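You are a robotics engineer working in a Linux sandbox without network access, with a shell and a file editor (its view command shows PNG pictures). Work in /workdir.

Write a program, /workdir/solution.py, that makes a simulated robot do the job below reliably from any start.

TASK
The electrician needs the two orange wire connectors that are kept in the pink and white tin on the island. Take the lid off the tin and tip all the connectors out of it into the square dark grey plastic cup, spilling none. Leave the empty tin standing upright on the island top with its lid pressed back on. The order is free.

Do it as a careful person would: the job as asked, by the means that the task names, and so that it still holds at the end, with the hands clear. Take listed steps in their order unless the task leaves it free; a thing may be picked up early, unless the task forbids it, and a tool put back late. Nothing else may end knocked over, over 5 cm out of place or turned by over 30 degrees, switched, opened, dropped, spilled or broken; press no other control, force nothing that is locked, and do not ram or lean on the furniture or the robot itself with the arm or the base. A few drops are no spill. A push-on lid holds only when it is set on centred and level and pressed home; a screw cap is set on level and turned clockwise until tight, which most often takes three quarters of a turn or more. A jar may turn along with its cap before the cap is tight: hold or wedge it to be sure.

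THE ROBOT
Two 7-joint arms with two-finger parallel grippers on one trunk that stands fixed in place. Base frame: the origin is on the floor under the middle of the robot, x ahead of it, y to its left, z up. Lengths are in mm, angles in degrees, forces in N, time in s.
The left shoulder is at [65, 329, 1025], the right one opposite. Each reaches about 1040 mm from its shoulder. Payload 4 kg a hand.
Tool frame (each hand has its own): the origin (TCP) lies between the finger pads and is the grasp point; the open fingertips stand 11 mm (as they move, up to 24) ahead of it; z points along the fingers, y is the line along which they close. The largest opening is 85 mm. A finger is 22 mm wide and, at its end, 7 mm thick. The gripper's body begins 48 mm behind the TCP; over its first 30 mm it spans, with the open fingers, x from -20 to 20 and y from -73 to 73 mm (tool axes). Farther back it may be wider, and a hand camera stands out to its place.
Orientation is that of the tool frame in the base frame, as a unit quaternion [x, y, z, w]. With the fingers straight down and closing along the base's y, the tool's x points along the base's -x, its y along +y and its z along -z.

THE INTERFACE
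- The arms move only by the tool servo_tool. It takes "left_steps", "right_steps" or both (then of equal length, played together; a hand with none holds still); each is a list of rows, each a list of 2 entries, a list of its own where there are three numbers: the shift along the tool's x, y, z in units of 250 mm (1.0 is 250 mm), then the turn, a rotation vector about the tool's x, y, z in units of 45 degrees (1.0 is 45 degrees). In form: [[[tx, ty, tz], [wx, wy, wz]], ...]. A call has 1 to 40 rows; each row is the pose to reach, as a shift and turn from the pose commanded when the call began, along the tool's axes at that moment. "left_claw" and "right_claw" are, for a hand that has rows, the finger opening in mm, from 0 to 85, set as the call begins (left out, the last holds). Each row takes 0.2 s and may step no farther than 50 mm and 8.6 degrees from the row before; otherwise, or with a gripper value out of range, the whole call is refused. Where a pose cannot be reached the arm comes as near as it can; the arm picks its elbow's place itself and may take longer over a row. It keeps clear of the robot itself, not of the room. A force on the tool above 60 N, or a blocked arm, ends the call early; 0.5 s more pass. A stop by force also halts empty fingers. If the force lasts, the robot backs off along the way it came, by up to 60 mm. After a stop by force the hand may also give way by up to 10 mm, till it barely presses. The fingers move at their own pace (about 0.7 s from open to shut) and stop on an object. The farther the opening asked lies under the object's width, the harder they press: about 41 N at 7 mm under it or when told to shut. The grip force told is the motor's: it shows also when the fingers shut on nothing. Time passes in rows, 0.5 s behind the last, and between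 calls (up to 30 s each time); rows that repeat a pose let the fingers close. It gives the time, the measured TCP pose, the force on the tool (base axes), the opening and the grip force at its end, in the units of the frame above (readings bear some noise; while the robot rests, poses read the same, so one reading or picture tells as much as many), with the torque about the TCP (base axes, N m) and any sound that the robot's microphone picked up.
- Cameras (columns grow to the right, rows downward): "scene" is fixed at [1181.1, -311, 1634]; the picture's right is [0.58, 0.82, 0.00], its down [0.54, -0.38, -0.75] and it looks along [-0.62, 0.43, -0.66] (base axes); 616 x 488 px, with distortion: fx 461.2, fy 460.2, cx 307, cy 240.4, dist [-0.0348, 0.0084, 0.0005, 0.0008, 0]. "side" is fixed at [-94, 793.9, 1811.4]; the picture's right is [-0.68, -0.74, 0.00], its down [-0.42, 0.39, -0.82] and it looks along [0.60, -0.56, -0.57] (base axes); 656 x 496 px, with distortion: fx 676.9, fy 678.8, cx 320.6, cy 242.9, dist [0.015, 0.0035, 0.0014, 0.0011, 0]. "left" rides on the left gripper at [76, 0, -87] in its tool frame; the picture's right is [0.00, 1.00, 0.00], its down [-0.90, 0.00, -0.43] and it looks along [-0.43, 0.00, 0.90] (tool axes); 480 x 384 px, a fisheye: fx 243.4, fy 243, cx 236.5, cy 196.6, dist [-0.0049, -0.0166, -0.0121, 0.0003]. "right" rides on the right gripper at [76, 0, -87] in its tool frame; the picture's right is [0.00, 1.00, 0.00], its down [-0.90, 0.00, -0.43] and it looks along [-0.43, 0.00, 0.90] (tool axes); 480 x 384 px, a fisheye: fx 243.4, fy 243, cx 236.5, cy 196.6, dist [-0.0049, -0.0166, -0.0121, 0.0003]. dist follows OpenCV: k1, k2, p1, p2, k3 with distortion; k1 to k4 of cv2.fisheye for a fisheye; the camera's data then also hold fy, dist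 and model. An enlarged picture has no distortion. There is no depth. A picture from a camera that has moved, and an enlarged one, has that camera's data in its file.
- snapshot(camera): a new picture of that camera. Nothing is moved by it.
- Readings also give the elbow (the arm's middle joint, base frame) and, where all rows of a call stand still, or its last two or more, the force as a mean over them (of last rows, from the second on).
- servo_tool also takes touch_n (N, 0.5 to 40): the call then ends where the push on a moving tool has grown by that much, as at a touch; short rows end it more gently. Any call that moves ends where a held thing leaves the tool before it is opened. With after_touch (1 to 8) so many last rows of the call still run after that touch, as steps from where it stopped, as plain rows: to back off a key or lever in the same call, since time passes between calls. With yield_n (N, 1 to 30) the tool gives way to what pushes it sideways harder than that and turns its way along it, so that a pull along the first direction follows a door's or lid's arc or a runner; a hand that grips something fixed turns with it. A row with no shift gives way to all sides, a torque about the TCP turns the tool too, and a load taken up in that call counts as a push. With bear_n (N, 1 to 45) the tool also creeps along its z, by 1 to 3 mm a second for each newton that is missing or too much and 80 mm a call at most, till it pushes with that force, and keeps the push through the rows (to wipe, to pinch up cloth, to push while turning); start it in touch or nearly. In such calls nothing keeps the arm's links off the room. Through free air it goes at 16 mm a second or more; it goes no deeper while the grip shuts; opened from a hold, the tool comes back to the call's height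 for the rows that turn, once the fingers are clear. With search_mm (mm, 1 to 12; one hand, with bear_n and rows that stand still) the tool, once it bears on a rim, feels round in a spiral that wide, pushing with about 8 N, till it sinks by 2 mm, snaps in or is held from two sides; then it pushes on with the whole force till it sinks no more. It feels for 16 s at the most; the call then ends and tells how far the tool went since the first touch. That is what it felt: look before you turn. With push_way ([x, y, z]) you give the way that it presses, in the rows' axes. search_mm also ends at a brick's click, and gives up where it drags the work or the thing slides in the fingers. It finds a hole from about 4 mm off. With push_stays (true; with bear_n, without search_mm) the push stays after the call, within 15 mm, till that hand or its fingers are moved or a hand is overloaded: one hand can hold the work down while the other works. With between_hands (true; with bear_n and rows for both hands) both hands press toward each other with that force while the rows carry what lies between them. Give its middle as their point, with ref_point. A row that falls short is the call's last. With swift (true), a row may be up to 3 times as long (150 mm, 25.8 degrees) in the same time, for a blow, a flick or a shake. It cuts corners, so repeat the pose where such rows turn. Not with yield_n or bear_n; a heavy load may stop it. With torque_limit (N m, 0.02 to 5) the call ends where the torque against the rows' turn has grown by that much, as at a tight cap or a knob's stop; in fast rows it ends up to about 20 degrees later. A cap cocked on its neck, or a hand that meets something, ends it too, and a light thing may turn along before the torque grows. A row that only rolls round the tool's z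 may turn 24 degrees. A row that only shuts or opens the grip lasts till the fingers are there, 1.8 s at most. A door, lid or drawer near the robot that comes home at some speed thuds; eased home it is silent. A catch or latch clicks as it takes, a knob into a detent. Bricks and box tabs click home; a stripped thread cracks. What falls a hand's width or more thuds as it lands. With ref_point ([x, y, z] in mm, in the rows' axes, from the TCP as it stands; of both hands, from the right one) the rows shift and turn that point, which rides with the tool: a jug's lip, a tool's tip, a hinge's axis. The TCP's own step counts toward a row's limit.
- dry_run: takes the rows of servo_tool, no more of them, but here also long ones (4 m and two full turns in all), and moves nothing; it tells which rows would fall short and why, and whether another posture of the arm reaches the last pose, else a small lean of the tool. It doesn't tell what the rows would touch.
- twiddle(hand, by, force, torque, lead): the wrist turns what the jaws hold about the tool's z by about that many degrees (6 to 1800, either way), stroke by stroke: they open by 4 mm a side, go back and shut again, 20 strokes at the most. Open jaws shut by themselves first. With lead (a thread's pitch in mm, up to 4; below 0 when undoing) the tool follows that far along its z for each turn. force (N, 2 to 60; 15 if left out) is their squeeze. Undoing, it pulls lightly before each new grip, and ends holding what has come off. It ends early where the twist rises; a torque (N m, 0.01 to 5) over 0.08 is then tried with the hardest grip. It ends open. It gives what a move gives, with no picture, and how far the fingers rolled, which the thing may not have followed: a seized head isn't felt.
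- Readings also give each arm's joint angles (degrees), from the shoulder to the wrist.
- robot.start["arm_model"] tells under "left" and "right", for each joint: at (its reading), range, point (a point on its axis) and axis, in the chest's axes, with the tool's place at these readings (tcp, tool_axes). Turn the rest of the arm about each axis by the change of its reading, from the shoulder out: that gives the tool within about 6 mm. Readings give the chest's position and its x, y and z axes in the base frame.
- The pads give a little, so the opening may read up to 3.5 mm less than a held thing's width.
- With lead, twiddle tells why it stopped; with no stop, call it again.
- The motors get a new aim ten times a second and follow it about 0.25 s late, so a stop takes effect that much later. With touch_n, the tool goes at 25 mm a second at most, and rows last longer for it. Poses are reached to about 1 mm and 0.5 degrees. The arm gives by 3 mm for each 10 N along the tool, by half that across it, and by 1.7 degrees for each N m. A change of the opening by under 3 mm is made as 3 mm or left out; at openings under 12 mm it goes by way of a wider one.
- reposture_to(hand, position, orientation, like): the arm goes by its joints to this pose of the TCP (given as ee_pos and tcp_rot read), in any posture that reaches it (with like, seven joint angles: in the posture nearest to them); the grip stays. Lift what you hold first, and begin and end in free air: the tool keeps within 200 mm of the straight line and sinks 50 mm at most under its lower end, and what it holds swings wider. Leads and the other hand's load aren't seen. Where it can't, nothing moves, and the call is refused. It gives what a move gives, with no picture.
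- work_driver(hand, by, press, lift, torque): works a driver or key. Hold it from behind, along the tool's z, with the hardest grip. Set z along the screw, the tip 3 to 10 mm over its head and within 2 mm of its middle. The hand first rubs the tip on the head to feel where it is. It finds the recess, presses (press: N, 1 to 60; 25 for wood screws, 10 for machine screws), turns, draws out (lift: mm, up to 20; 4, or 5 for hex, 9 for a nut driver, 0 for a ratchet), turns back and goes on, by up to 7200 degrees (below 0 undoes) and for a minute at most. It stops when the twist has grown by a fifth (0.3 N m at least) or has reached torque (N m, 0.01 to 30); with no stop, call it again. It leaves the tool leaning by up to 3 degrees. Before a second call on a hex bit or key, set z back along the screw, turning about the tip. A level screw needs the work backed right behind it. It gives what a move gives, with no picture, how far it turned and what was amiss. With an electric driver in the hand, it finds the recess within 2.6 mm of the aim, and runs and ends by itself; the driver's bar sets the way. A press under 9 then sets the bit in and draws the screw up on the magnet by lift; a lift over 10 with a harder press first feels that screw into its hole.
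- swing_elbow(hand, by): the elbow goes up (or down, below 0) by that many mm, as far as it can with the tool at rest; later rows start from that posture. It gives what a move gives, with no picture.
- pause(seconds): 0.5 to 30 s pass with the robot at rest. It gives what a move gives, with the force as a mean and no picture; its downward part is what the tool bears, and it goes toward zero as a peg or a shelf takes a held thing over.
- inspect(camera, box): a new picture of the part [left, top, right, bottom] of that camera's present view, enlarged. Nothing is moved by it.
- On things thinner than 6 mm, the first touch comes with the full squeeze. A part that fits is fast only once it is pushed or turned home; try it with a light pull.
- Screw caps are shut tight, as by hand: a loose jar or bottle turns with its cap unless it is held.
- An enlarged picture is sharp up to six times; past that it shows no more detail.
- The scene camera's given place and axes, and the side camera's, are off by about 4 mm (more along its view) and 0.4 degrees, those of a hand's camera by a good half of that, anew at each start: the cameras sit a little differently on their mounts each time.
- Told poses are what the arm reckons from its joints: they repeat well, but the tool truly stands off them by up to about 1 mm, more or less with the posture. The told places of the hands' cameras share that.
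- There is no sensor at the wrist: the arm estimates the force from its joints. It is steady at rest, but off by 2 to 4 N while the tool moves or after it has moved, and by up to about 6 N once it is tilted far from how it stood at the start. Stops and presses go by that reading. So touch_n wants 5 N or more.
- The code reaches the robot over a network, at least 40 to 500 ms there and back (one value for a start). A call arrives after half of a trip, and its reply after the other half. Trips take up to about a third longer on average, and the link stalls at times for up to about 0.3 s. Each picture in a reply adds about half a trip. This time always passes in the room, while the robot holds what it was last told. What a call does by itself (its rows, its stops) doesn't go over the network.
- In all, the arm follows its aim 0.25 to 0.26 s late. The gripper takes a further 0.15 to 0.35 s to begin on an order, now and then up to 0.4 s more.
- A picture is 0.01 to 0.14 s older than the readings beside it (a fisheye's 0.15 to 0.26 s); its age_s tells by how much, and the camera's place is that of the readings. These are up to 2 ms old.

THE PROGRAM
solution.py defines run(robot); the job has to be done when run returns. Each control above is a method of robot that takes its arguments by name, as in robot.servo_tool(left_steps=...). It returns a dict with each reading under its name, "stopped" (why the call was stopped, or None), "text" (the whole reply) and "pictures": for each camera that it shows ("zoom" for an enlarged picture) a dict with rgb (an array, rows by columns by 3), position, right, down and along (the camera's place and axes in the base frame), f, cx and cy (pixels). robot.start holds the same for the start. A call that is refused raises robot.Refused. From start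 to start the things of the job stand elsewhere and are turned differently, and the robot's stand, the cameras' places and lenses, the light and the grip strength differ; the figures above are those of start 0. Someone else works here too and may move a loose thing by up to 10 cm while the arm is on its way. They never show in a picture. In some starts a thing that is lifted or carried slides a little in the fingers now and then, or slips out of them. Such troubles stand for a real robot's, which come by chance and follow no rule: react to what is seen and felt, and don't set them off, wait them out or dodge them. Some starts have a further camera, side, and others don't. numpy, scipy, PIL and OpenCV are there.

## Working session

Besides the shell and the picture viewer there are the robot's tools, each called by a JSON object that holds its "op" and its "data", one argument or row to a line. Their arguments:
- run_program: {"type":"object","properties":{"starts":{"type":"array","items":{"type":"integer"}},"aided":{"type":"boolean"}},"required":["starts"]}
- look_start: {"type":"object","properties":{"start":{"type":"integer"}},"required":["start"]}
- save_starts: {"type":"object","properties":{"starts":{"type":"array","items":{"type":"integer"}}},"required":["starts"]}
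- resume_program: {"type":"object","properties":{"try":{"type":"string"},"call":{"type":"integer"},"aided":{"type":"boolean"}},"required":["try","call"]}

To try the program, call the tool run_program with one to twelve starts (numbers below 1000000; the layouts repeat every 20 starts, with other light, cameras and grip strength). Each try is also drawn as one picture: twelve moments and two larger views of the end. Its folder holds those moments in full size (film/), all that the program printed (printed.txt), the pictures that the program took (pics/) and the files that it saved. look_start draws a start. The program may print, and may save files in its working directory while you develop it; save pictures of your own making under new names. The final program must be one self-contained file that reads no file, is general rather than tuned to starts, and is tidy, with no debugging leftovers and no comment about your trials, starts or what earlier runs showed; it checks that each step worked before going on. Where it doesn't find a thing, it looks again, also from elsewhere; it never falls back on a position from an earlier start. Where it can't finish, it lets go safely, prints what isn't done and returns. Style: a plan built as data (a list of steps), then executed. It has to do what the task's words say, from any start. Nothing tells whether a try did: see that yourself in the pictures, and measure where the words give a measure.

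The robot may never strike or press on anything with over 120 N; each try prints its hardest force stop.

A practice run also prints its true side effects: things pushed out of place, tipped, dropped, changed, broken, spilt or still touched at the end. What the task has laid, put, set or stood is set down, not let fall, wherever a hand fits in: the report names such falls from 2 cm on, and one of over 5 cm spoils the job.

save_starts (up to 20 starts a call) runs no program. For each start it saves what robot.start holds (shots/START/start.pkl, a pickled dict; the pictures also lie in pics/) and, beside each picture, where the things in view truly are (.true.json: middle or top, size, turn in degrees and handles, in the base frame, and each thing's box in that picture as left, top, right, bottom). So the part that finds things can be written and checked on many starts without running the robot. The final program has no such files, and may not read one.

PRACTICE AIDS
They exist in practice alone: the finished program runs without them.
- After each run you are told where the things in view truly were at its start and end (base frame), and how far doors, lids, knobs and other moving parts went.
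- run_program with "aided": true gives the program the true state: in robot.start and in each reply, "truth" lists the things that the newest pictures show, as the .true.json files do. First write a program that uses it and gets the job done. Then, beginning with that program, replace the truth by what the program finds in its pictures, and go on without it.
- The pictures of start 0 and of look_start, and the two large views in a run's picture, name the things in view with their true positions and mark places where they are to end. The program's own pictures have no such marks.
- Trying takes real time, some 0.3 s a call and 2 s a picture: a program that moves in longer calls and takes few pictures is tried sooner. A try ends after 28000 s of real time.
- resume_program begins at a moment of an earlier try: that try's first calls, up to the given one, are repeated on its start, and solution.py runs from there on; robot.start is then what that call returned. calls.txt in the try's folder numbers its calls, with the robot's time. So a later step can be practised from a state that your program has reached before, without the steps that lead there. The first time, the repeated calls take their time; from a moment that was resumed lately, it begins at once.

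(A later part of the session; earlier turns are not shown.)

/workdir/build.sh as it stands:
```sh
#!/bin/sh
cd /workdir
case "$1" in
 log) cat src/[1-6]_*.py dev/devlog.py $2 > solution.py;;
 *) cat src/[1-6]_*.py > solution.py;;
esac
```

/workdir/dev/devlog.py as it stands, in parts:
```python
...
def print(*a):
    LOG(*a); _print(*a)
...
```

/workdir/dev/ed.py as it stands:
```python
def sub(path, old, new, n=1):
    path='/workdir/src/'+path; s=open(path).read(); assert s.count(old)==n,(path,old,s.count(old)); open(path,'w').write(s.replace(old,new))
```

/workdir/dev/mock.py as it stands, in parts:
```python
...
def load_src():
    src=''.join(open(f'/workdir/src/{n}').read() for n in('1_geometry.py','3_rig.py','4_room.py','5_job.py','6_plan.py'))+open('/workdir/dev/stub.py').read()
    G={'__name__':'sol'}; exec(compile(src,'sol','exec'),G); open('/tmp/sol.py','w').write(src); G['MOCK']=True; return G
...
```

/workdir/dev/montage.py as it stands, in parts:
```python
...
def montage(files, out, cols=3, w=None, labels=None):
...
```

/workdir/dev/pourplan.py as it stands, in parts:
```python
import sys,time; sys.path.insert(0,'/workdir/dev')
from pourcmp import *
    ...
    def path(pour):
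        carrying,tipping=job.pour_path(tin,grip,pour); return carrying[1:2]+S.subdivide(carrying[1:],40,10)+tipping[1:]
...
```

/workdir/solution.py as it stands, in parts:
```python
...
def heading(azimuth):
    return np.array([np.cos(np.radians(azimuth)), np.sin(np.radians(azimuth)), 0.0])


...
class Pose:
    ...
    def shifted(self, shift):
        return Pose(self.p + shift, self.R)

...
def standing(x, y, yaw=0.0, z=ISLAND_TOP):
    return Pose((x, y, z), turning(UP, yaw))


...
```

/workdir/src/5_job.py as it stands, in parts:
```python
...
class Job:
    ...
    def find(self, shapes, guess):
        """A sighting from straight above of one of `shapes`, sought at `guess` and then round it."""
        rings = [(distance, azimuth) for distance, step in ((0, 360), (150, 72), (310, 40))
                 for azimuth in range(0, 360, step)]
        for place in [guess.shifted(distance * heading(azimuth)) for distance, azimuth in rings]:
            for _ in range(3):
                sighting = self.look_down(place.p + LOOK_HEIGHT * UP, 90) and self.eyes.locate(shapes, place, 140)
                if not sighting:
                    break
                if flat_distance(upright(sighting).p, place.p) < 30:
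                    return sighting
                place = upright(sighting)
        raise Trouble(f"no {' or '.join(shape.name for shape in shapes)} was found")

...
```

```bash
cd /workdir && cat > /tmp/e5.py <<'EOF'
import sys; sys.path.insert(0,'/workdir/dev')
from ed import sub
sub('5_job.py','''        rings = [(distance, azimuth) for distance, step in ((0, 360), (150, 72), (310, 40))
                 for azimuth in range(0, 360, step)]
        for place in [guess.shifted(distance * heading(azimuth)) for distance, azimuth in rings]:
''','''        shifts = [distance * heading(azimuth) for distance, step in ((0, 360), (150, 72), (310, 40))
                  for azimuth in range(0, 360, step)]
        for place in [standing(*guess.p[:2], guess.yaw).shifted(shift) for shift in shifts]:
''')
EOF
python /tmp/e5.py && ./build.sh && python -c "import solution" && rm -rf /tmp/src_032 && cp -r src /tmp/src_032 && md5sum solution.py
```

```text
2b14a7e9444ea70633ff9bde91c13f94  solution.py
```

{"op": "run_program", "data": {
  "starts": [300,301,302,303,304,305,306,307,308,309]
}}

```text
start 300: the program ran to its end; ended at 351 s after 192 calls; force stops 0; side effects: none; picture: runs/032_start300/film.png
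truly, at the start (base frame, mm): tea tin middle [581.0, 210.0, 946.0], turned 90.0 degrees; parts cup middle [719.0, 301.0, 932.0], turned 9.0 degrees; island top top [1000.0, 0.0, 890.0], turned 90.0 degrees; lid middle [581.0, 210.0, 997.0], turned 90.0 degrees; fitting list middle [575.0, -95.0, 893.0], its own corners [[662.0, 58.0, 893.0], [448.0, 28.0, 893.0], [487.0, -248.0, 893.0], [701.0, -218.0, 893.0]], 100% lying open; clipboard middle [577.0, -113.0, 896.0], turned -172.0 degrees; first clipboard clip middle [597.0, -254.0, 908.0], turned to -0.0 degrees (shut 0.0, open 30.0)
truly, at the end (base frame, mm): tea tin middle [588.0, 214.0, 946.0], turned 89.0 degrees; parts cup middle [719.0, 301.0, 932.0], turned 9.0 degrees; wire connector middle [749.0, 310.0, 900.0], turned 68.0 degrees; wire connector middle [747.0, 332.0, 900.0], turned 128.0 degrees; island top top [1000.0, 0.0, 890.0], turned 90.0 degrees; lid middle [588.0, 214.0, 997.0], turned 89.0 degrees; glue bottle middle [688.0, 428.0, 982.0], turned 55.0 degrees; first clipboard clip middle [597.0, -254.0, 908.0], turned to -0.0 degrees (shut 0.0, open 30.0); clipboard middle [577.0, -113.0, 896.0], turned -172.0 degrees; fitting list middle [575.0, -95.0, 893.0], its own corners [[662.0, 58.0, 893.0], [448.0, 28.0, 893.0], [487.0, -248.0, 893.0], [701.0, -218.0, 893.0]], 100% lying open; tape measure middle [793.0, 439.0, 929.0], turned 80.0 degrees; island pan unit upper drawer middle [648.0, 273.0, 775.0], slid to 0.0 (shut 0.0, open 454.0)
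truly, parts that move: first clipboard clip turns from 0 (shut) to 30 (open) degrees: -0 at the start, -0 to -0 on the way, -0 at the end; red tape measure hook slides from 0 (shut) to 75 (open) mm: -0 at the start, -0 to -0 on the way, -0 at the end; island pan unit upper drawer slides from 0 (shut) to 454 (open) mm: 0 at the start, 0 to 0 on the way, 0 at the end; yellow tape measure hook slides from 0 (shut) to 75 (open) mm: -0 at the start, -0 to -0 on the way, -0 at the end; island pan unit centre drawer slides from 0 (shut) to 454 (open) mm: 0 at the start, 0 to 0 on the way, 0 at the end
Could not tip the connectors into the cup: stopped in row 12 (left hand): the held thing left the tool; the commanded pose is now the measured one
The tin is shut again, but the tin fell over before it was emptied, so a connector may be spilt

start 301: the program ran to its end; ended at 283 s after 146 calls; force stops 0; side effects: none; picture: runs/032_start301/film.png
truly, at the start (base frame, mm): tea tin middle [630.0, 202.0, 946.0], turned 90.0 degrees; parts cup middle [814.0, 169.0, 932.0], turned 46.0 degrees; island top top [1000.0, -50.0, 890.0], turned 90.0 degrees; fitting list middle [575.0, -145.0, 893.0], its own corners [[662.0, 8.0, 893.0], [448.0, -22.0, 893.0], [487.0, -298.0, 893.0], [701.0, -268.0, 893.0]], 100% lying open; lid middle [630.0, 202.0, 997.0], turned 90.0 degrees; clipboard middle [577.0, -163.0, 896.0], turned -172.0 degrees
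truly, at the end (base frame, mm): tea tin middle [634.0, 202.0, 946.0], turned 90.0 degrees; parts cup middle [814.0, 170.0, 932.0], turned 46.0 degrees; wire connector middle [831.0, 176.0, 900.0], turned -101.0 degrees; wire connector middle [842.0, 196.0, 900.0], turned -16.0 degrees; island top top [1000.0, -50.0, 890.0], turned 90.0 degrees; lid middle [634.0, 202.0, 997.0], turned 90.0 degrees; glue bottle middle [688.0, 378.0, 982.0], turned 55.0 degrees; first clipboard clip middle [597.0, -304.0, 908.0], turned to -0.0 degrees (shut 0.0, open 30.0); tape measure middle [793.0, 389.0, 929.0], turned 80.0 degrees; clipboard middle [577.0, -163.0, 896.0], turned -172.0 degrees; fitting list middle [575.0, -145.0, 893.0], its own corners [[662.0, 8.0, 893.0], [448.0, -22.0, 893.0], [487.0, -298.0, 893.0], [701.0, -268.0, 893.0]], 100% lying open; island pan unit upper drawer middle [648.0, 223.0, 775.0], slid to 0.0 (shut 0.0, open 454.0)
truly, parts that move: first clipboard clip turns from 0 (shut) to 30 (open) degrees: -0 at the start, -0 to -0 on the way, -0 at the end; island pan unit upper drawer slides from 0 (shut) to 454 (open) mm: 0 at the start, 0 to 0 on the way, 0 at the end; island pan unit centre drawer slides from 0 (shut) to 454 (open) mm: 0 at the start, 0 to 0 on the way, 0 at the end; island linen unit upper drawer slides from 0 (shut) to 454 (open) mm: 0 at the start, 0 to 0 on the way, 0 at the end; yellow tape measure hook slides from 0 (shut) to 75 (open) mm: -0 at the start, -0 to -0 on the way, -0 at the end; red tape measure hook slides from 0 (shut) to 75 (open) mm: -0 at the start, -0 to -0 on the way, -0 at the end
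Done: the connectors are in the cup and the empty tin stands shut.

start 302: the program ran to its end; ended at 237 s after 137 calls; force stops 0; side effects: none; picture: runs/032_start302/film.png
truly, at the start (base frame, mm): tea tin middle [572.0, 160.0, 946.0], turned 90.0 degrees; parts cup middle [804.0, 39.0, 932.0], turned 48.0 degrees; island top top [1000.0, -50.0, 890.0], turned 90.0 degrees; lid middle [572.0, 160.0, 997.0], turned 90.0 degrees; fitting list middle [575.0, -145.0, 893.0], its own corners [[662.0, 8.0, 893.0], [448.0, -22.0, 893.0], [487.0, -298.0, 893.0], [701.0, -268.0, 893.0]], 100% lying open; clipboard middle [577.0, -163.0, 896.0], turned -172.0 degrees
truly, at the end (base frame, mm): tea tin middle [576.0, 158.0, 946.0], turned 91.0 degrees; parts cup middle [804.0, 39.0, 932.0], turned 48.0 degrees; wire connector middle [788.0, 30.0, 906.0], turned -136.0 degrees; wire connector middle [822.0, 58.0, 900.0], turned 52.0 degrees; island top top [1000.0, -50.0, 890.0], turned 90.0 degrees; lid middle [576.0, 158.0, 997.0], turned 90.0 degrees; glue bottle middle [688.0, 377.0, 982.0], turned 55.0 degrees; first clipboard clip middle [597.0, -304.0, 908.0], turned to -0.0 degrees (shut 0.0, open 30.0); clipboard middle [577.0, -163.0, 896.0], turned -172.0 degrees; fitting list middle [575.0, -145.0, 893.0], its own corners [[662.0, 8.0, 893.0], [448.0, -22.0, 893.0], [487.0, -298.0, 893.0], [701.0, -268.0, 893.0]], 100% lying open; tape measure middle [793.0, 389.0, 929.0], turned 80.0 degrees; island pan unit upper drawer middle [648.0, 222.0, 775.0], slid to 0.0 (shut 0.0, open 454.0)
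truly, parts that move: first clipboard clip turns from 0 (shut) to 30 (open) degrees: -0 at the start, -0 to -0 on the way, -0 at the end; red tape measure hook slides from 0 (shut) to 75 (open) mm: -0 at the start, -0 to -0 on the way, -0 at the end; island pan unit upper drawer slides from 0 (shut) to 454 (open) mm: 0 at the start, 0 to 0 on the way, 0 at the end; island pan unit centre drawer slides from 0 (shut) to 454 (open) mm: 0 at the start, 0 to 0 on the way, 0 at the end; island linen unit upper drawer slides from 0 (shut) to 454 (open) mm: 0 at the start, 0 to 0 on the way, 0 at the end; yellow tape measure hook slides from 0 (shut) to 75 (open) mm: -0 at the start, -0 to -0 on the way, -0 at the end
Done: the connectors are in the cup and the empty tin stands shut.

start 303: the program ran to its end; ended at 348 s after 166 calls; force stops 0; side effects: none; picture: runs/032_start303/film.png
truly, at the start (base frame, mm): tea tin middle [630.0, 282.0, 946.0], turned 90.0 degrees; parts cup middle [905.0, 295.0, 932.0], turned 12.0 degrees; island top top [1000.0, -50.0, 890.0], turned 90.0 degrees; lid middle [630.0, 282.0, 997.0], turned 90.0 degrees; fitting list middle [575.0, -145.0, 893.0], its own corners [[662.0, 8.0, 893.0], [448.0, -22.0, 893.0], [487.0, -298.0, 893.0], [701.0, -268.0, 893.0]], 100% lying open; clipboard middle [577.0, -163.0, 896.0], turned -172.0 degrees
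truly, at the end (base frame, mm): tea tin middle [632.0, 279.0, 946.0], turned 91.0 degrees; parts cup middle [905.0, 295.0, 932.0], turned 13.0 degrees; island top top [1000.0, -50.0, 890.0], turned 90.0 degrees; lid middle [632.0, 279.0, 997.0], turned 90.0 degrees; glue bottle middle [688.0, 377.0, 982.0], turned 55.0 degrees; first clipboard clip middle [597.0, -304.0, 908.0], turned to -0.0 degrees (shut 0.0, open 30.0); tape measure middle [793.0, 389.0, 929.0], turned 80.0 degrees; clipboard middle [577.0, -163.0, 896.0], turned -172.0 degrees; fitting list middle [575.0, -145.0, 893.0], its own corners [[662.0, 8.0, 893.0], [448.0, -22.0, 893.0], [487.0, -298.0, 893.0], [701.0, -268.0, 893.0]], 100% lying open; red tape measure hook middle [797.0, 410.0, 901.0], slid to -0.0 (shut 0.0, open 75.0); island pan unit upper drawer middle [648.0, 222.0, 775.0], slid to 0.0 (shut 0.0, open 454.0)
truly, parts that move: first clipboard clip turns from 0 (shut) to 30 (open) degrees: -0 at the start, -0 to -0 on the way, -0 at the end; red tape measure hook slides from 0 (shut) to 75 (open) mm: -0 at the start, -0 to -0 on the way, -0 at the end; island pan unit upper drawer slides from 0 (shut) to 454 (open) mm: 0 at the start, 0 to 0 on the way, 0 at the end; island pan unit centre drawer slides from 0 (shut) to 454 (open) mm: 0 at the start, 0 to 0 on the way, 0 at the end; island linen unit upper drawer slides from 0 (shut) to 454 (open) mm: 0 at the start, 0 to 0 on the way, 0 at the end
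Could not tip the connectors into the cup: stopped in row 8 (left hand): the held thing left the tool; the commanded pose is now the measured one
Done: the connectors are in the cup and the empty tin stands shut.

start 304: the program ran to its end; ended at 323 s after 162 calls; force stops 0; side effects: none; picture: runs/032_start304/film.png
truly, at the start (base frame, mm): tea tin middle [554.0, 160.0, 946.0], turned 90.0 degrees; parts cup middle [816.0, 142.0, 932.0], turned 107.0 degrees; island top top [1000.0, -50.0, 890.0], turned 90.0 degrees; lid middle [554.0, 160.0, 997.0], turned 90.0 degrees; fitting list middle [575.0, -145.0, 893.0], its own corners [[662.0, 8.0, 893.0], [448.0, -22.0, 893.0], [487.0, -298.0, 893.0], [701.0, -268.0, 893.0]], 100% lying open; clipboard middle [577.0, -163.0, 896.0], turned -172.0 degrees; first clipboard clip middle [597.0, -304.0, 908.0], turned to -0.0 degrees (shut 0.0, open 30.0)
truly, at the end (base frame, mm): tea tin middle [556.0, 159.0, 946.0], turned 88.0 degrees; parts cup middle [816.0, 143.0, 932.0], turned 107.0 degrees; wire connector middle [852.0, 150.0, 900.0], turned -158.0 degrees; island top top [1000.0, -50.0, 890.0], turned 90.0 degrees; lid middle [556.0, 159.0, 997.0], turned 88.0 degrees; first clipboard clip middle [597.0, -304.0, 908.0], turned to -0.0 degrees (shut 0.0, open 30.0); glue bottle middle [688.0, 378.0, 982.0], turned 55.0 degrees; clipboard middle [577.0, -163.0, 896.0], turned -172.0 degrees; fitting list middle [575.0, -145.0, 893.0], its own corners [[662.0, 8.0, 893.0], [448.0, -22.0, 893.0], [487.0, -298.0, 893.0], [701.0, -268.0, 893.0]], 100% lying open; tape measure middle [793.0, 389.0, 929.0], turned 80.0 degrees
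truly, parts that move: first clipboard clip turns from 0 (shut) to 30 (open) degrees: -0 at the start, -0 to -0 on the way, -0 at the end; island pan unit upper drawer slides from 0 (shut) to 454 (open) mm: 0 at the start, 0 to 0 on the way, 0 at the end; island pan unit centre drawer slides from 0 (shut) to 454 (open) mm: 0 at the start, 0 to 0 on the way, 0 at the end; island linen unit upper drawer slides from 0 (shut) to 454 (open) mm: 0 at the start, 0 to 0 on the way, 0 at the end; yellow tape measure hook slides from 0 (shut) to 75 (open) mm: -0 at the start, -0 to -0 on the way, -0 at the end; red tape measure hook slides from 0 (shut) to 75 (open) mm: -0 at the start, -0 to -0 on the way, -0 at the end
Could not tip the connectors into the cup: stopped in row 8 (left hand): the held thing left the tool; the commanded pose is now the measured one
Done: the connectors are in the cup and the empty tin stands shut.

start 305: the program ran to its end; ended at 274 s after 140 calls; force stops 0; side effects: none; picture: runs/032_start305/film.png
truly, at the start (base frame, mm): tea tin middle [630.0, 302.0, 946.0], turned 90.0 degrees; parts cup middle [780.0, 180.0, 932.0], turned -141.0 degrees; island top top [1000.0, 0.0, 890.0], turned 90.0 degrees; lid middle [630.0, 302.0, 997.0], turned 90.0 degrees; fitting list middle [575.0, -95.0, 893.0], its own corners [[662.0, 58.0, 893.0], [448.0, 28.0, 893.0], [487.0, -248.0, 893.0], [701.0, -218.0, 893.0]], 100% lying open; clipboard middle [577.0, -113.0, 896.0], turned -172.0 degrees
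truly, at the end (base frame, mm): tea tin middle [635.0, 301.0, 946.0], turned 89.0 degrees; parts cup middle [780.0, 180.0, 932.0], turned -141.0 degrees; wire connector middle [779.0, 144.0, 900.0], turned 17.0 degrees; wire connector middle [820.0, 178.0, 900.0], turned -140.0 degrees; island top top [1000.0, 0.0, 890.0], turned 90.0 degrees; lid middle [635.0, 301.0, 997.0], turned 89.0 degrees; glue bottle middle [688.0, 427.0, 982.0], turned 55.0 degrees; first clipboard clip middle [597.0, -254.0, 908.0], turned to -0.0 degrees (shut 0.0, open 30.0); tape measure middle [793.0, 439.0, 929.0], turned 80.0 degrees; clipboard middle [577.0, -113.0, 896.0], turned -172.0 degrees; fitting list middle [575.0, -95.0, 893.0], its own corners [[662.0, 58.0, 893.0], [448.0, 28.0, 893.0], [487.0, -248.0, 893.0], [701.0, -218.0, 893.0]], 100% lying open; red tape measure hook middle [797.0, 460.0, 901.0], slid to -0.0 (shut 0.0, open 75.0); island pan unit upper drawer middle [648.0, 272.0, 775.0], slid to 0.0 (shut 0.0, open 454.0)
truly, parts that move: first clipboard clip turns from 0 (shut) to 30 (open) degrees: -0 at the start, -0 to -0 on the way, -0 at the end; red tape measure hook slides from 0 (shut) to 75 (open) mm: -0 at the start, -0 to -0 on the way, -0 at the end; island pan unit upper drawer slides from 0 (shut) to 454 (open) mm: 0 at the start, 0 to 0 on the way, 0 at the end; island pan unit centre drawer slides from 0 (shut) to 454 (open) mm: 0 at the start, 0 to 0 on the way, 0 at the end; island linen unit upper drawer slides from 0 (shut) to 454 (open) mm: 0 at the start, 0 to 0 on the way, 0 at the end; yellow tape measure hook slides from 0 (shut) to 75 (open) mm: -0 at the start, -0 to -0 on the way, -0 at the end
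Done: the connectors are in the cup and the empty tin stands shut.

start 306: the program ran to its end; ended at 258 s after 140 calls; force stops 0; side effects: none; picture: runs/032_start306/film.png
truly, at the start (base frame, mm): tea tin middle [630.0, 277.0, 946.0], turned 90.0 degrees; parts cup middle [881.0, 105.0, 932.0], turned 22.0 degrees; island top top [1000.0, -50.0, 890.0], turned 90.0 degrees; fitting list middle [575.0, -145.0, 893.0], its own corners [[662.0, 8.0, 893.0], [448.0, -22.0, 893.0], [487.0, -298.0, 893.0], [701.0, -268.0, 893.0]], 100% lying open; clipboard middle [577.0, -163.0, 896.0], turned -172.0 degrees; lid middle [630.0, 277.0, 997.0], turned 90.0 degrees
truly, at the end (base frame, mm): tea tin middle [632.0, 275.0, 946.0], turned 90.0 degrees; parts cup middle [881.0, 105.0, 932.0], turned 22.0 degrees; island top top [1000.0, -50.0, 890.0], turned 90.0 degrees; lid middle [632.0, 275.0, 997.0], turned 90.0 degrees; glue bottle middle [688.0, 378.0, 982.0], turned 55.0 degrees; first clipboard clip middle [597.0, -304.0, 908.0], turned to -0.0 degrees (shut 0.0, open 30.0); tape measure middle [793.0, 389.0, 929.0], turned 80.0 degrees; clipboard middle [577.0, -163.0, 896.0], turned -172.0 degrees; fitting list middle [575.0, -145.0, 893.0], its own corners [[662.0, 8.0, 893.0], [448.0, -22.0, 893.0], [487.0, -298.0, 893.0], [701.0, -268.0, 893.0]], 100% lying open; red tape measure hook middle [797.0, 410.0, 901.0], slid to -0.0 (shut 0.0, open 75.0); island pan unit upper drawer middle [648.0, 223.0, 775.0], slid to 0.0 (shut 0.0, open 454.0)
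truly, parts that move: first clipboard clip turns from 0 (shut) to 30 (open) degrees: -0 at the start, -0 to -0 on the way, -0 at the end; red tape measure hook slides from 0 (shut) to 75 (open) mm: -0 at the start, -0 to -0 on the way, -0 at the end; island pan unit upper drawer slides from 0 (shut) to 454 (open) mm: 0 at the start, 0 to 0 on the way, 0 at the end; island pan unit centre drawer slides from 0 (shut) to 454 (open) mm: 0 at the start, 0 to 0 on the way, 0 at the end; island linen unit upper drawer slides from 0 (shut) to 454 (open) mm: 0 at the start, 0 to 0 on the way, 0 at the end; yellow tape measure hook slides from 0 (shut) to 75 (open) mm: -0 at the start, -0 to -0 on the way, -0 at the end
Done: the connectors are in the cup and the empty tin stands shut.

start 307: the program ran to its end; ended at 257 s after 145 calls; force stops 0; side effects: none; picture: runs/032_start307/film.png
truly, at the start (base frame, mm): tea tin middle [573.0, -276.0, 946.0], turned 45.0 degrees; parts cup middle [723.0, -514.0, 932.0], turned -8.0 degrees; island top top [742.0, -742.0, 890.0], turned 45.0 degrees; lid middle [573.0, -276.0, 997.0], turned 45.0 degrees; fitting list middle [375.0, -509.0, 893.0], its own corners [[545.0, -463.0, 893.0], [372.0, -333.0, 893.0], [204.0, -555.0, 893.0], [377.0, -685.0, 893.0]], 100% lying open; clipboard middle [364.0, -523.0, 896.0], turned 143.0 degrees; first clipboard clip middle [278.0, -637.0, 908.0], turned to -0.0 degrees (shut 0.0, open 30.0)
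truly, at the end (base frame, mm): tea tin middle [576.0, -278.0, 946.0], turned 44.0 degrees; parts cup middle [723.0, -514.0, 932.0], turned -8.0 degrees; wire connector middle [704.0, -484.0, 900.0], turned -56.0 degrees; wire connector middle [735.0, -544.0, 900.0], turned 150.0 degrees; island top top [742.0, -742.0, 890.0], turned 45.0 degrees; lid middle [576.0, -278.0, 997.0], turned 44.0 degrees; glue bottle middle [824.0, -220.0, 982.0], turned 10.0 degrees; fitting list middle [375.0, -509.0, 893.0], its own corners [[545.0, -463.0, 893.0], [372.0, -333.0, 893.0], [204.0, -555.0, 893.0], [377.0, -685.0, 893.0]], 100% lying open
truly, parts that move: first clipboard clip turns from 0 (shut) to 30 (open) degrees: -0 at the start, -0 to -0 on the way, -0 at the end; red tape measure hook slides from 0 (shut) to 75 (open) mm: -0 at the start, -0 to -0 on the way, -0 at the end; island pan unit upper drawer slides from 0 (shut) to 454 (open) mm: 0 at the start, 0 to 0 on the way, 0 at the end; island pan unit centre drawer slides from 0 (shut) to 454 (open) mm: 0 at the start, 0 to 0 on the way, 0 at the end; yellow tape measure hook slides from 0 (shut) to 75 (open) mm: -0 at the start, -0 to -0 on the way, -0 at the end
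Done: the connectors are in the cup and the empty tin stands shut.

start 308: the program ran to its end; ended at 252 s after 142 calls; force stops 0; side effects: none; picture: runs/032_start308/film.png
truly, at the start (base frame, mm): tea tin middle [579.0, 210.0, 946.0], turned 90.0 degrees; parts cup middle [742.0, 154.0, 932.0], turned -112.0 degrees; island top top [1000.0, 0.0, 890.0], turned 90.0 degrees; lid middle [579.0, 210.0, 997.0], turned 90.0 degrees; fitting list middle [575.0, -95.0, 893.0], its own corners [[662.0, 58.0, 893.0], [448.0, 28.0, 893.0], [487.0, -248.0, 893.0], [701.0, -218.0, 893.0]], 100% lying open; clipboard middle [577.0, -113.0, 896.0], turned -172.0 degrees; first clipboard clip middle [597.0, -254.0, 908.0], turned to -0.0 degrees (shut 0.0, open 30.0)
truly, at the end (base frame, mm): tea tin middle [581.0, 209.0, 946.0], turned 90.0 degrees; parts cup middle [742.0, 154.0, 932.0], turned -112.0 degrees; wire connector middle [711.0, 166.0, 900.0], turned -32.0 degrees; island top top [1000.0, 0.0, 890.0], turned 90.0 degrees; lid middle [581.0, 209.0, 997.0], turned 90.0 degrees; glue bottle middle [688.0, 427.0, 982.0], turned 55.0 degrees; first clipboard clip middle [597.0, -254.0, 908.0], turned to -0.0 degrees (shut 0.0, open 30.0); clipboard middle [577.0, -113.0, 896.0], turned -172.0 degrees; fitting list middle [575.0, -95.0, 893.0], its own corners [[662.0, 58.0, 893.0], [448.0, 28.0, 893.0], [487.0, -248.0, 893.0], [701.0, -218.0, 893.0]], 100% lying open; tape measure middle [793.0, 439.0, 929.0], turned 80.0 degrees; island pan unit upper drawer middle [648.0, 272.0, 775.0], slid to 0.0 (shut 0.0, open 454.0)
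truly, parts that move: first clipboard clip turns from 0 (shut) to 30 (open) degrees: -0 at the start, -0 to -0 on the way, -0 at the end; red tape measure hook slides from 0 (shut) to 75 (open) mm: -0 at the start, -0 to -0 on the way, -0 at the end; island pan unit upper drawer slides from 0 (shut) to 454 (open) mm: 0 at the start, 0 to 0 on the way, 0 at the end; yellow tape measure hook slides from 0 (shut) to 75 (open) mm: -0 at the start, -0 to -0 on the way, -0 at the end; island pan unit centre drawer slides from 0 (shut) to 454 (open) mm: 0 at the start, 0 to 0 on the way, 0 at the end; island linen unit upper drawer slides from 0 (shut) to 454 (open) mm: 0 at the start, 0 to 0 on the way, 0 at the end
Done: the connectors are in the cup and the empty tin stands shut.

start 309: the program ran to its end; ended at 271 s after 136 calls; force stops 0; side effects: none; picture: runs/032_start309/film.png
truly, at the start (base frame, mm): tea tin middle [593.0, 160.0, 946.0], turned 90.0 degrees; parts cup middle [840.0, 34.0, 932.0], turned -19.0 degrees; island top top [1000.0, -50.0, 890.0], turned 90.0 degrees; lid middle [593.0, 160.0, 997.0], turned 90.0 degrees; fitting list middle [575.0, -145.0, 893.0], its own corners [[662.0, 8.0, 893.0], [448.0, -22.0, 893.0], [487.0, -298.0, 893.0], [701.0, -268.0, 893.0]], 100% lying open; clipboard middle [577.0, -163.0, 896.0], turned -172.0 degrees
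truly, at the end (base frame, mm): tea tin middle [598.0, 160.0, 946.0], turned 89.0 degrees; parts cup middle [840.0, 34.0, 932.0], turned -19.0 degrees; wire connector middle [830.0, 32.0, 900.0], turned -147.0 degrees; island top top [1000.0, -50.0, 890.0], turned 90.0 degrees; lid middle [598.0, 160.0, 997.0], turned 88.0 degrees; glue bottle middle [688.0, 378.0, 982.0], turned 55.0 degrees; first clipboard clip middle [597.0, -304.0, 908.0], turned to -0.0 degrees (shut 0.0, open 30.0); clipboard middle [577.0, -163.0, 896.0], turned -172.0 degrees; fitting list middle [575.0, -145.0, 893.0], its own corners [[662.0, 8.0, 893.0], [448.0, -22.0, 893.0], [487.0, -298.0, 893.0], [701.0, -268.0, 893.0]], 100% lying open; tape measure middle [793.0, 389.0, 929.0], turned 80.0 degrees; island pan unit upper drawer middle [648.0, 223.0, 775.0], slid to 0.0 (shut 0.0, open 454.0)
truly, parts that move: first clipboard clip turns from 0 (shut) to 30 (open) degrees: -0 at the start, -0 to -0 on the way, -0 at the end; red tape measure hook slides from 0 (shut) to 75 (open) mm: -0 at the start, -0 to -0 on the way, -0 at the end; island pan unit upper drawer slides from 0 (shut) to 454 (open) mm: 0 at the start, 0 to 0 on the way, 0 at the end; yellow tape measure hook slides from 0 (shut) to 75 (open) mm: -0 at the start, -0 to -0 on the way, -0 at the end; island pan unit centre drawer slides from 0 (shut) to 454 (open) mm: 0 at the start, 0 to 0 on the way, 0 at the end; island linen unit upper drawer slides from 0 (shut) to 454 (open) mm: 0 at the start, 0 to 0 on the way, 0 at the end
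Done: the connectors are in the cup and the empty tin stands shut.
```

```bash
cd /workdir && md5sum solution.py && ls runs | grep '^032' && for n in 303 304 306 308 309; do echo == $n; ls runs/032_start$n/pics | tail -14 | tr '\n' ' '; echo; cat runs/032_start$n/printed.txt | tail -5; done; cat dev/montage.py | head -40
```

```text
2b14a7e9444ea70633ff9bde91c13f94  solution.py
032_start300
032_start301
032_start302
032_start303
032_start304
032_start305
032_start306
032_start307
032_start308
032_start309
== 303
176_left.json 176_left.png 177_left.json 177_left.png 182_left.json 182_left.png 185_left.json 185_left.png 186_zoom.json 186_zoom.png 197_left.json 197_left.png 198_zoom.json 198_zoom.png 
Could not tip the connectors into the cup: stopped in row 8 (left hand): the held thing left the tool; the commanded pose is now the measured one
Done: the connectors are in the cup and the empty tin stands shut.
== 304
172_left.json 172_left.png 173_left.json 173_left.png 177_left.json 177_left.png 181_left.json 181_left.png 182_zoom.json 182_zoom.png 192_left.json 192_left.png 193_zoom.json 193_zoom.png 
Could not tip the connectors into the cup: stopped in row 8 (left hand): the held thing left the tool; the commanded pose is now the measured one
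Done: the connectors are in the cup and the empty tin stands shut.
== 306
145_left.json 145_left.png 146_left.json 146_left.png 150_left.json 150_left.png 154_left.json 154_left.png 155_zoom.json 155_zoom.png 166_left.json 166_left.png 167_zoom.json 167_zoom.png 
Done: the connectors are in the cup and the empty tin stands shut.
== 308
148_left.json 148_left.png 149_left.json 149_left.png 154_left.json 154_left.png 157_left.json 157_left.png 158_zoom.json 158_zoom.png 169_left.json 169_left.png 170_zoom.json 170_zoom.png 
Done: the connectors are in the cup and the empty tin stands shut.
== 309
141_left.json 141_left.png 142_left.json 142_left.png 147_left.json 147_left.png 150_left.json 150_left.png 151_zoom.json 151_zoom.png 162_left.json 162_left.png 163_zoom.json 163_zoom.png 
Done: the connectors are in the cup and the empty tin stands shut.
import sys
from PIL import Image, ImageDraw
def montage(files, out, cols=3, w=None, labels=None):
    ims=[Image.open(f).convert('RGB') if isinstance(f,str) else Image.fromarray(f) for f in files]
    W=w or max(i.width for i in ims)
    ims=[i.resize((W,int(i.height*W/i.width)),Image.LANCZOS) if w else i for i in ims]
    H=max(i.height for i in ims)
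    rows=(len(ims)+cols-1)//cols
    M=Image.new('RGB',(W*cols,H*rows))
    for k,i in enumerate(ims):
        M.paste(i,((k%cols)*W,(k//cols)*H))
        t=labels[k] if labels else (files[k] if isinstance(files[k],str) else str(k))
        ImageDraw.Draw(M).text(((k%cols)*W+4,(k//cols)*H+4),str(t)[-50:],fill=(255,255,0))
    M.save(out)
if __name__=='__main__':
    montage(sys.argv[4:],sys.argv[1],int(sys.argv[2]),int(sys.argv[3]) or None)
```

```bash
cd /workdir && grep -n "def check_cup" -A40 solution.py; tail -90 solution.py
```

```text
1289:    def check_cup(self):
1290-        self.cup = upright(self.find([CUP], self.cup))
1291-        filled = orange_share(self.eyes.picture(), CUP, self.cup) > 0.003
1292-        if not (filled or self.poured):
1293-            raise Trouble("the connectors are still in the tin")
1294-        if not (filled and self.poured):
1295-            self.doubts.add("the tin may not be empty" if filled else "no connector can be seen in the cup")
1296-        self.poured = True
1297-        self.tin = upright(self.find([OPEN_TIN], self.tin))
1298-
1299-    # ------------------------------------------------------------------ putting the lid back
1300-
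1301-    def take_lid(self):
1302-        """Pick the lid up and bring it to where the camera sees the tin past it."""
1303-        rig, hand, arm = self.rig, self.worker, self.rig.arms[self.worker]
1304-        options = []
1305-        for azimuth in self.lid.yaw + 90 * np.arange(4):
1306-            grip = lid_grip(self.lid, azimuth)
1307-            seat = standing(*self.tin.p[:2], nearest_face(self.tin, azimuth)).raised(LID_SEAT)
1308-            onto = [pose @ lid_grip(ORIGIN, 0) for pose in hooking_lid(seat, arm.shoulder)]
1309-            sight = eye_over(self.tin.p + SIGHT_HEIGHT * UP, seat.yaw)
1310-            cost, q = self.best_posture(hand, grip.raised(35), [grip.raised(150)], ["lid"])
1311-            for rise in (0, 70) if q is not None else ():
1312-                way = [grip.raised(150 + rise), sight.raised(rise)]
1313-                track = arm.follow(subdivide([grip.raised(150), *way, sight, *onto], 30, 8), q)
1314-                carrying = self.cost(hand, track, "tin", "lid", load=LID_BALLS)
1315-                options.append((cost + carrying + rise / 25, azimuth, way, q))
1316-        azimuth, way, q = cheapest(options, "there is no way to take the lid to the tin")
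1317-        self.lid = standing(*self.lid.p[:2], azimuth)
1318-        self.travel(hand, lid_grip(self.lid, azimuth).raised(150), q)
1319-        self.lid = self.check_place(LID, self.lid, 25)
1320-        rig.move(hand, [lid_grip(self.lid, self.lid.yaw).raised(55)], step=30)
1321-        self.lid = self.check_place(LID, self.lid, 8)
1322-        self.grip_lid(self.lid, azimuth)
1323-        self.carried, felt = LID, self.grip
1324-        self.check_grip()
1325-        self.eyes.offset[2] += self.grip.p[2] - felt.p[2]  # the lid's height is known while it lies on the island
1326-        rig.move(hand, way[:1], step=15)
1327-        self.check_grip()
1328-        rig.move(hand, way[1:], step=25)
1329-
            if force <= 30 or rig.last_heard("pop", "snap") != "snap":
                rig.stay(hand, 5, bear_n=force)
        rig.glide(hand, [top.raised(15)], step=5)
        rig.move(hand, [top.raised(30)], step=10, **{f"{hand}_claw": OPEN})
        self.askew = rig.last_heard("pop", "snap") != "snap"
        if self.askew:
            raise Trouble("the lid did not snap home")
        self.tin = self.check_place(SHUT_TIN, self.tin, 15)
        self.pressed = True

    # ------------------------------------------------------------------ letting go

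    def holding(self):
        return self.carried is not None and self.rig.holds(self.worker, self.carried.width)

    def put_back(self):
        if self.holding() and self.carried is LID:
            self.lay_lid_down()
        elif self.holding() and self.pour:
            self.stand_tin()

    def lower_in_place(self):
        if self.holding():
            here = self.rig.pose(self.worker)
            self.rig.feel(self.worker, here.raised(ISLAND_TOP + 10 - here.p[2]), step=4)

    def clear_worker(self):
        low = ISLAND_TOP + TIN_HEIGHT + 45 - self.rig.pose(self.worker).p[2]
        if low > 0 or self.rig.opening(self.worker) < OPEN - 2:
            self.open_hand(max(low, 0.0))
        self.rise(self.worker)

    def clear_helper(self):
        if self.rig.pose(self.helper).p[2] < ISLAND_TOP + TIN_HEIGHT:
            self.release_tin()


# ---------------------------------------------------------------------------- the plan

Stage = namedtuple("Stage", "goal done steps")

PLAN = [
    Stage("survey the island", lambda job: job.surveyed,
          [Job.spot_tin, Job.survey]),
    Stage("find the tin and its lid", lambda job: job.sure,
          [Job.take_stock]),
    Stage("lift the fallen lid off the tin's rim", lambda job: not job.lid_on_rim(),
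          [Job.lift_fallen_lid, Job.lay_lid_down, Job.take_stock]),
    Stage("bring the open tin back to its place", Job.tin_in_place,
          [Job.fetch_tin, Job.take_stock]),
    Stage("take the lid off", lambda job: not job.covered or (job.poured and not job.askew),
          [Job.steady_tin, Job.pull_lid, Job.lay_lid_down, Job.release_tin]),
    Stage("tip the connectors into the cup", lambda job: job.poured,
          [Job.take_tin, Job.empty_tin, Job.stand_tin, Job.check_cup]),
    Stage("set the lid on the empty tin", lambda job: job.poured and job.covered,
          [Job.take_lid, Job.set_lid_on]),
    Stage("press the lid home", lambda job: job.pressed,
          [Job.press_lid, Job.clear_worker]),
]
LETTING_GO = [Job.put_back, Job.lower_in_place, Job.clear_worker, Job.clear_helper]
MOST_ATTEMPTS = 8  # at any one stage


def let_go(job):
    """Set down whatever is held and take both hands clear, as far as that can be done."""
    for step in LETTING_GO if job.worker else []:
        try:
            step(job)
        except Trouble as trouble:
            print(f"While letting go: {trouble}")


def run(robot):
    """Carry out the first stage that is not done, till none is left; after a trouble, look afresh."""
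    job, attempts = Job(robot), Counter()
    while (undone := [stage for stage in PLAN if not stage.done(job)]) and attempts[undone[0].goal] < MOST_ATTEMPTS:
        attempts[undone[0].goal] += 1
        try:
            for step in undone[0].steps:
                step(job)
        except Trouble as trouble:
            print(f"Could not {undone[0].goal}: {trouble}")
            job.sure = False
            let_go(job)
    if undone:
        print("Not done: " + "; ".join(stage.goal for stage in undone))
    elif job.doubts:
        print("The tin is shut again, but " + "; ".join(sorted(job.doubts)))
    else:
        print("Done: the connectors are in the cup and the empty tin stands shut.")
```

```bash
cd /workdir && python - <<'E'
import glob, json, numpy as np, os, sys
from PIL import Image
sys.path.insert(0,'dev')
from montage import montage
for n in (303,304,306,308,309):
    fs=sorted(glob.glob(f'runs/032_start{n}/pics/*_left.png'))
    print(n, [os.path.basename(f)[:3] for f in fs[-12:]])
    print(os.listdir(f'runs/032_start{n}'))
print(open('runs/032_start306/pics/145_left.json').read())
E
sed -n 135,150p runs/032_start306/calls.txt | cut -c1-140
```

```text
303 ['137', '153', '157', '162', '165', '171', '173', '176', '177', '182', '185', '197']
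['film', 'calls.txt', 'solution.py', 'printed.txt', 'pics', 'film.png']
304 ['147', '148', '153', '157', '161', '166', '168', '172', '173', '177', '181', '192']
['film', 'calls.txt', 'solution.py', 'printed.txt', 'pics', 'film.png']
306 ['123', '124', '127', '130', '133', '139', '141', '145', '146', '150', '154', '166']
['film', 'calls.txt', 'solution.py', 'printed.txt', 'pics', 'film.png']
308 ['124', '125', '129', '134', '137', '142', '145', '148', '149', '154', '157', '169']
['film', 'calls.txt', 'solution.py', 'printed.txt', 'pics', 'film.png']
309 ['120', '121', '123', '127', '130', '135', '138', '141', '142', '147', '150', '162']
['film', 'calls.txt', 'solution.py', 'printed.txt', 'pics', 'film.png']
{"position": [628.9, 278.5, 1138.3], "right": [1.0, 0.0006, -0.0031], "down": [0.002, -0.9019, 0.4319], "along": [-0.0025, -0.4319, -0.9019], "f": 243.4, "cx": 236.5, "cy": 196.6, "fy": 243.0, "dist": [-0.0049, -0.0166, -0.0121, 0.0003], "model": "fisheye", "age_s": 0.24}
135 253.2 s servo_tool
136 254.5 s servo_tool
137 255.8 s servo_tool
138 255.9 s snapshot
139 256.2 s inspect
140 258.4 s servo_tool
```

```bash
cd /workdir && cat > dev/cupviews.py <<'E'
"""Montage of the sharpest late view of the connectors: for each try, crop round the orange pixels in the hand pictures after the pour."""
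import glob, json, os, sys, numpy as np, cv2
from PIL import Image
sys.path.insert(0, 'dev')
from montage import montage
def orange(rgb):
    h = cv2.cvtColor(rgb, cv2.COLOR_RGB2HSV)
    return (h[..., 0] > 5) & (h[..., 0] < 18) & (h[..., 1] > 170) & (h[..., 2] > 90)
ims, labels = [], []
for d in sys.argv[2:]:
    fs = sorted(glob.glob(f'{d}/pics/*_left.png') + glob.glob(f'{d}/pics/*_right.png'))[-12:]
    for f in fs:
        ims.append(f); labels.append(d[-3:] + ' ' + os.path.basename(f))
montage(ims, sys.argv[1], 6, 240, labels)
E
python dev/cupviews.py /tmp/m1.png runs/032_start303 runs/032_start306
```

```text
(no output)
```

View /tmp/m1.png

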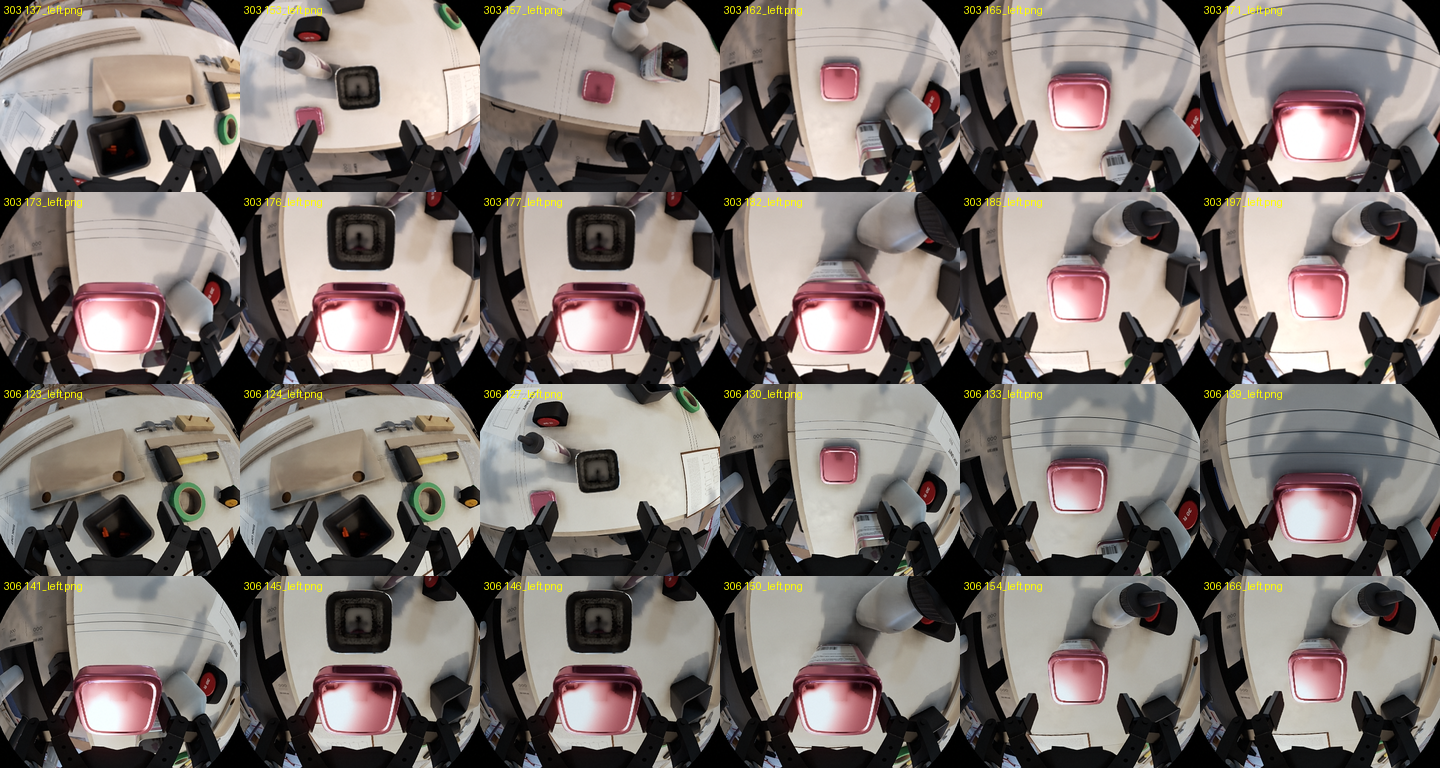

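```bash
cd /workdir && cat > dev/cupviews.py <<'E'
"""For each try: the cup and the tin as the hand saw them after the pour, brightened and enlarged."""
import glob, json, os, sys, numpy as np, cv2
from PIL import Image
sys.path.insert(0, 'dev')
from montage import montage
ims, labels = [], []
for d in sys.argv[2:]:
    fs = sorted(glob.glob(f'{d}/pics/*_left.png') + glob.glob(f'{d}/pics/*_right.png'))
    best = None
    for f in fs[-16:]:
        rgb = np.array(Image.open(f).convert('RGB'))
        h = cv2.cvtColor(rgb, cv2.COLOR_RGB2HSV)
        dark = cv2.blur((h[..., 2] < 70).astype(np.float32), (41, 41))
        m = ((h[..., 0] < 16) & (h[..., 0] > 2) & (h[..., 1] > 170) & (h[..., 2] > 45) & (dark > 0.7))
        m[:, :150] = m[:, 330:] = False
        m[:120] = m[350:] = False
        if best is None or m.sum() >= best[0]:
            ys, xs = np.nonzero(m)
            if len(xs): best = (m.sum(), f, rgb, int(np.median(xs)), int(np.median(ys)))
    _, f, rgb, x, y = best
    crop = rgb[max(y - 60, 0):y + 60, x - 60:x + 60]
    crop = (255 * (crop / 255.) ** 0.6).astype(np.uint8)
    ims.append(cv2.resize(crop, (300, 300), interpolation=cv2.INTER_CUBIC)); labels.append(d[-3:] + ' ' + os.path.basename(f))
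montage(ims, sys.argv[1], 5, None, labels)
E
python dev/cupviews.py /tmp/m2.png runs/032_start30?
```

```text
(no output)
```

View /tmp/m2.png

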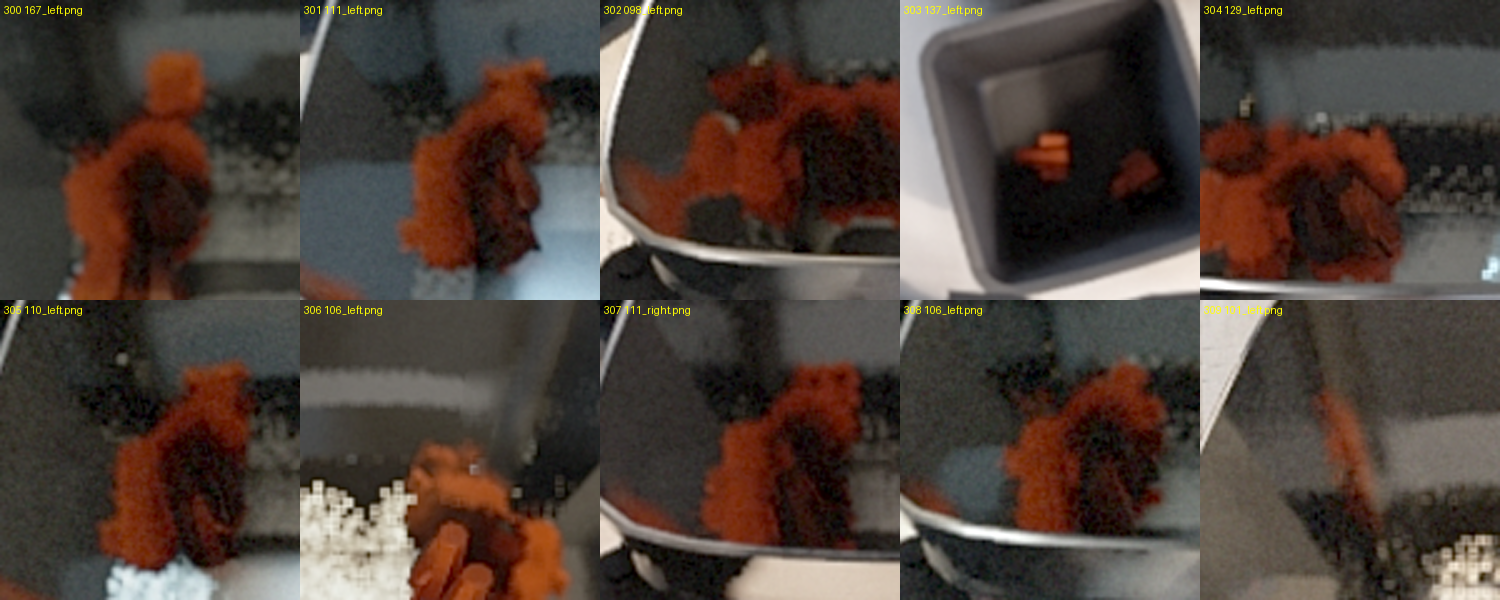

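```bash
cd /workdir && cat > dev/cupviews.py <<'E'
"""For each try: the last hand picture with orange in a dark surround low in the picture, brightened and enlarged."""
import glob, json, os, sys, numpy as np, cv2
from PIL import Image
sys.path.insert(0, 'dev')
from montage import montage
ims, labels = [], []
for d in sys.argv[2:]:
    fs = sorted(glob.glob(f'{d}/pics/*_left.png') + glob.glob(f'{d}/pics/*_right.png'))
    for f in fs[::-1]:
        rgb = np.array(Image.open(f).convert('RGB'))
        h = cv2.cvtColor(rgb, cv2.COLOR_RGB2HSV)
        dark = cv2.blur((h[..., 2] < 70).astype(np.float32), (41, 41))
        m = ((h[..., 0] < 16) & (h[..., 0] > 2) & (h[..., 1] > 170) & (h[..., 2] > 40) & (dark > 0.7))
        m[:, :180] = m[:, 300:] = False
        m[:250] = m[335:] = False
        if m.sum() > 25:
            break
    crop = rgb[215:365, 162:312]
    crop = (255 * (crop / 255.) ** 0.55).astype(np.uint8)
    ims.append(cv2.resize(crop, (300, 300), interpolation=cv2.INTER_CUBIC)); labels.append(d[-3:] + ' ' + os.path.basename(f))
montage(ims, sys.argv[1], 5, None, labels)
E
python dev/cupviews.py /tmp/m2.png runs/032_start30?
```

```text
(no output)
```

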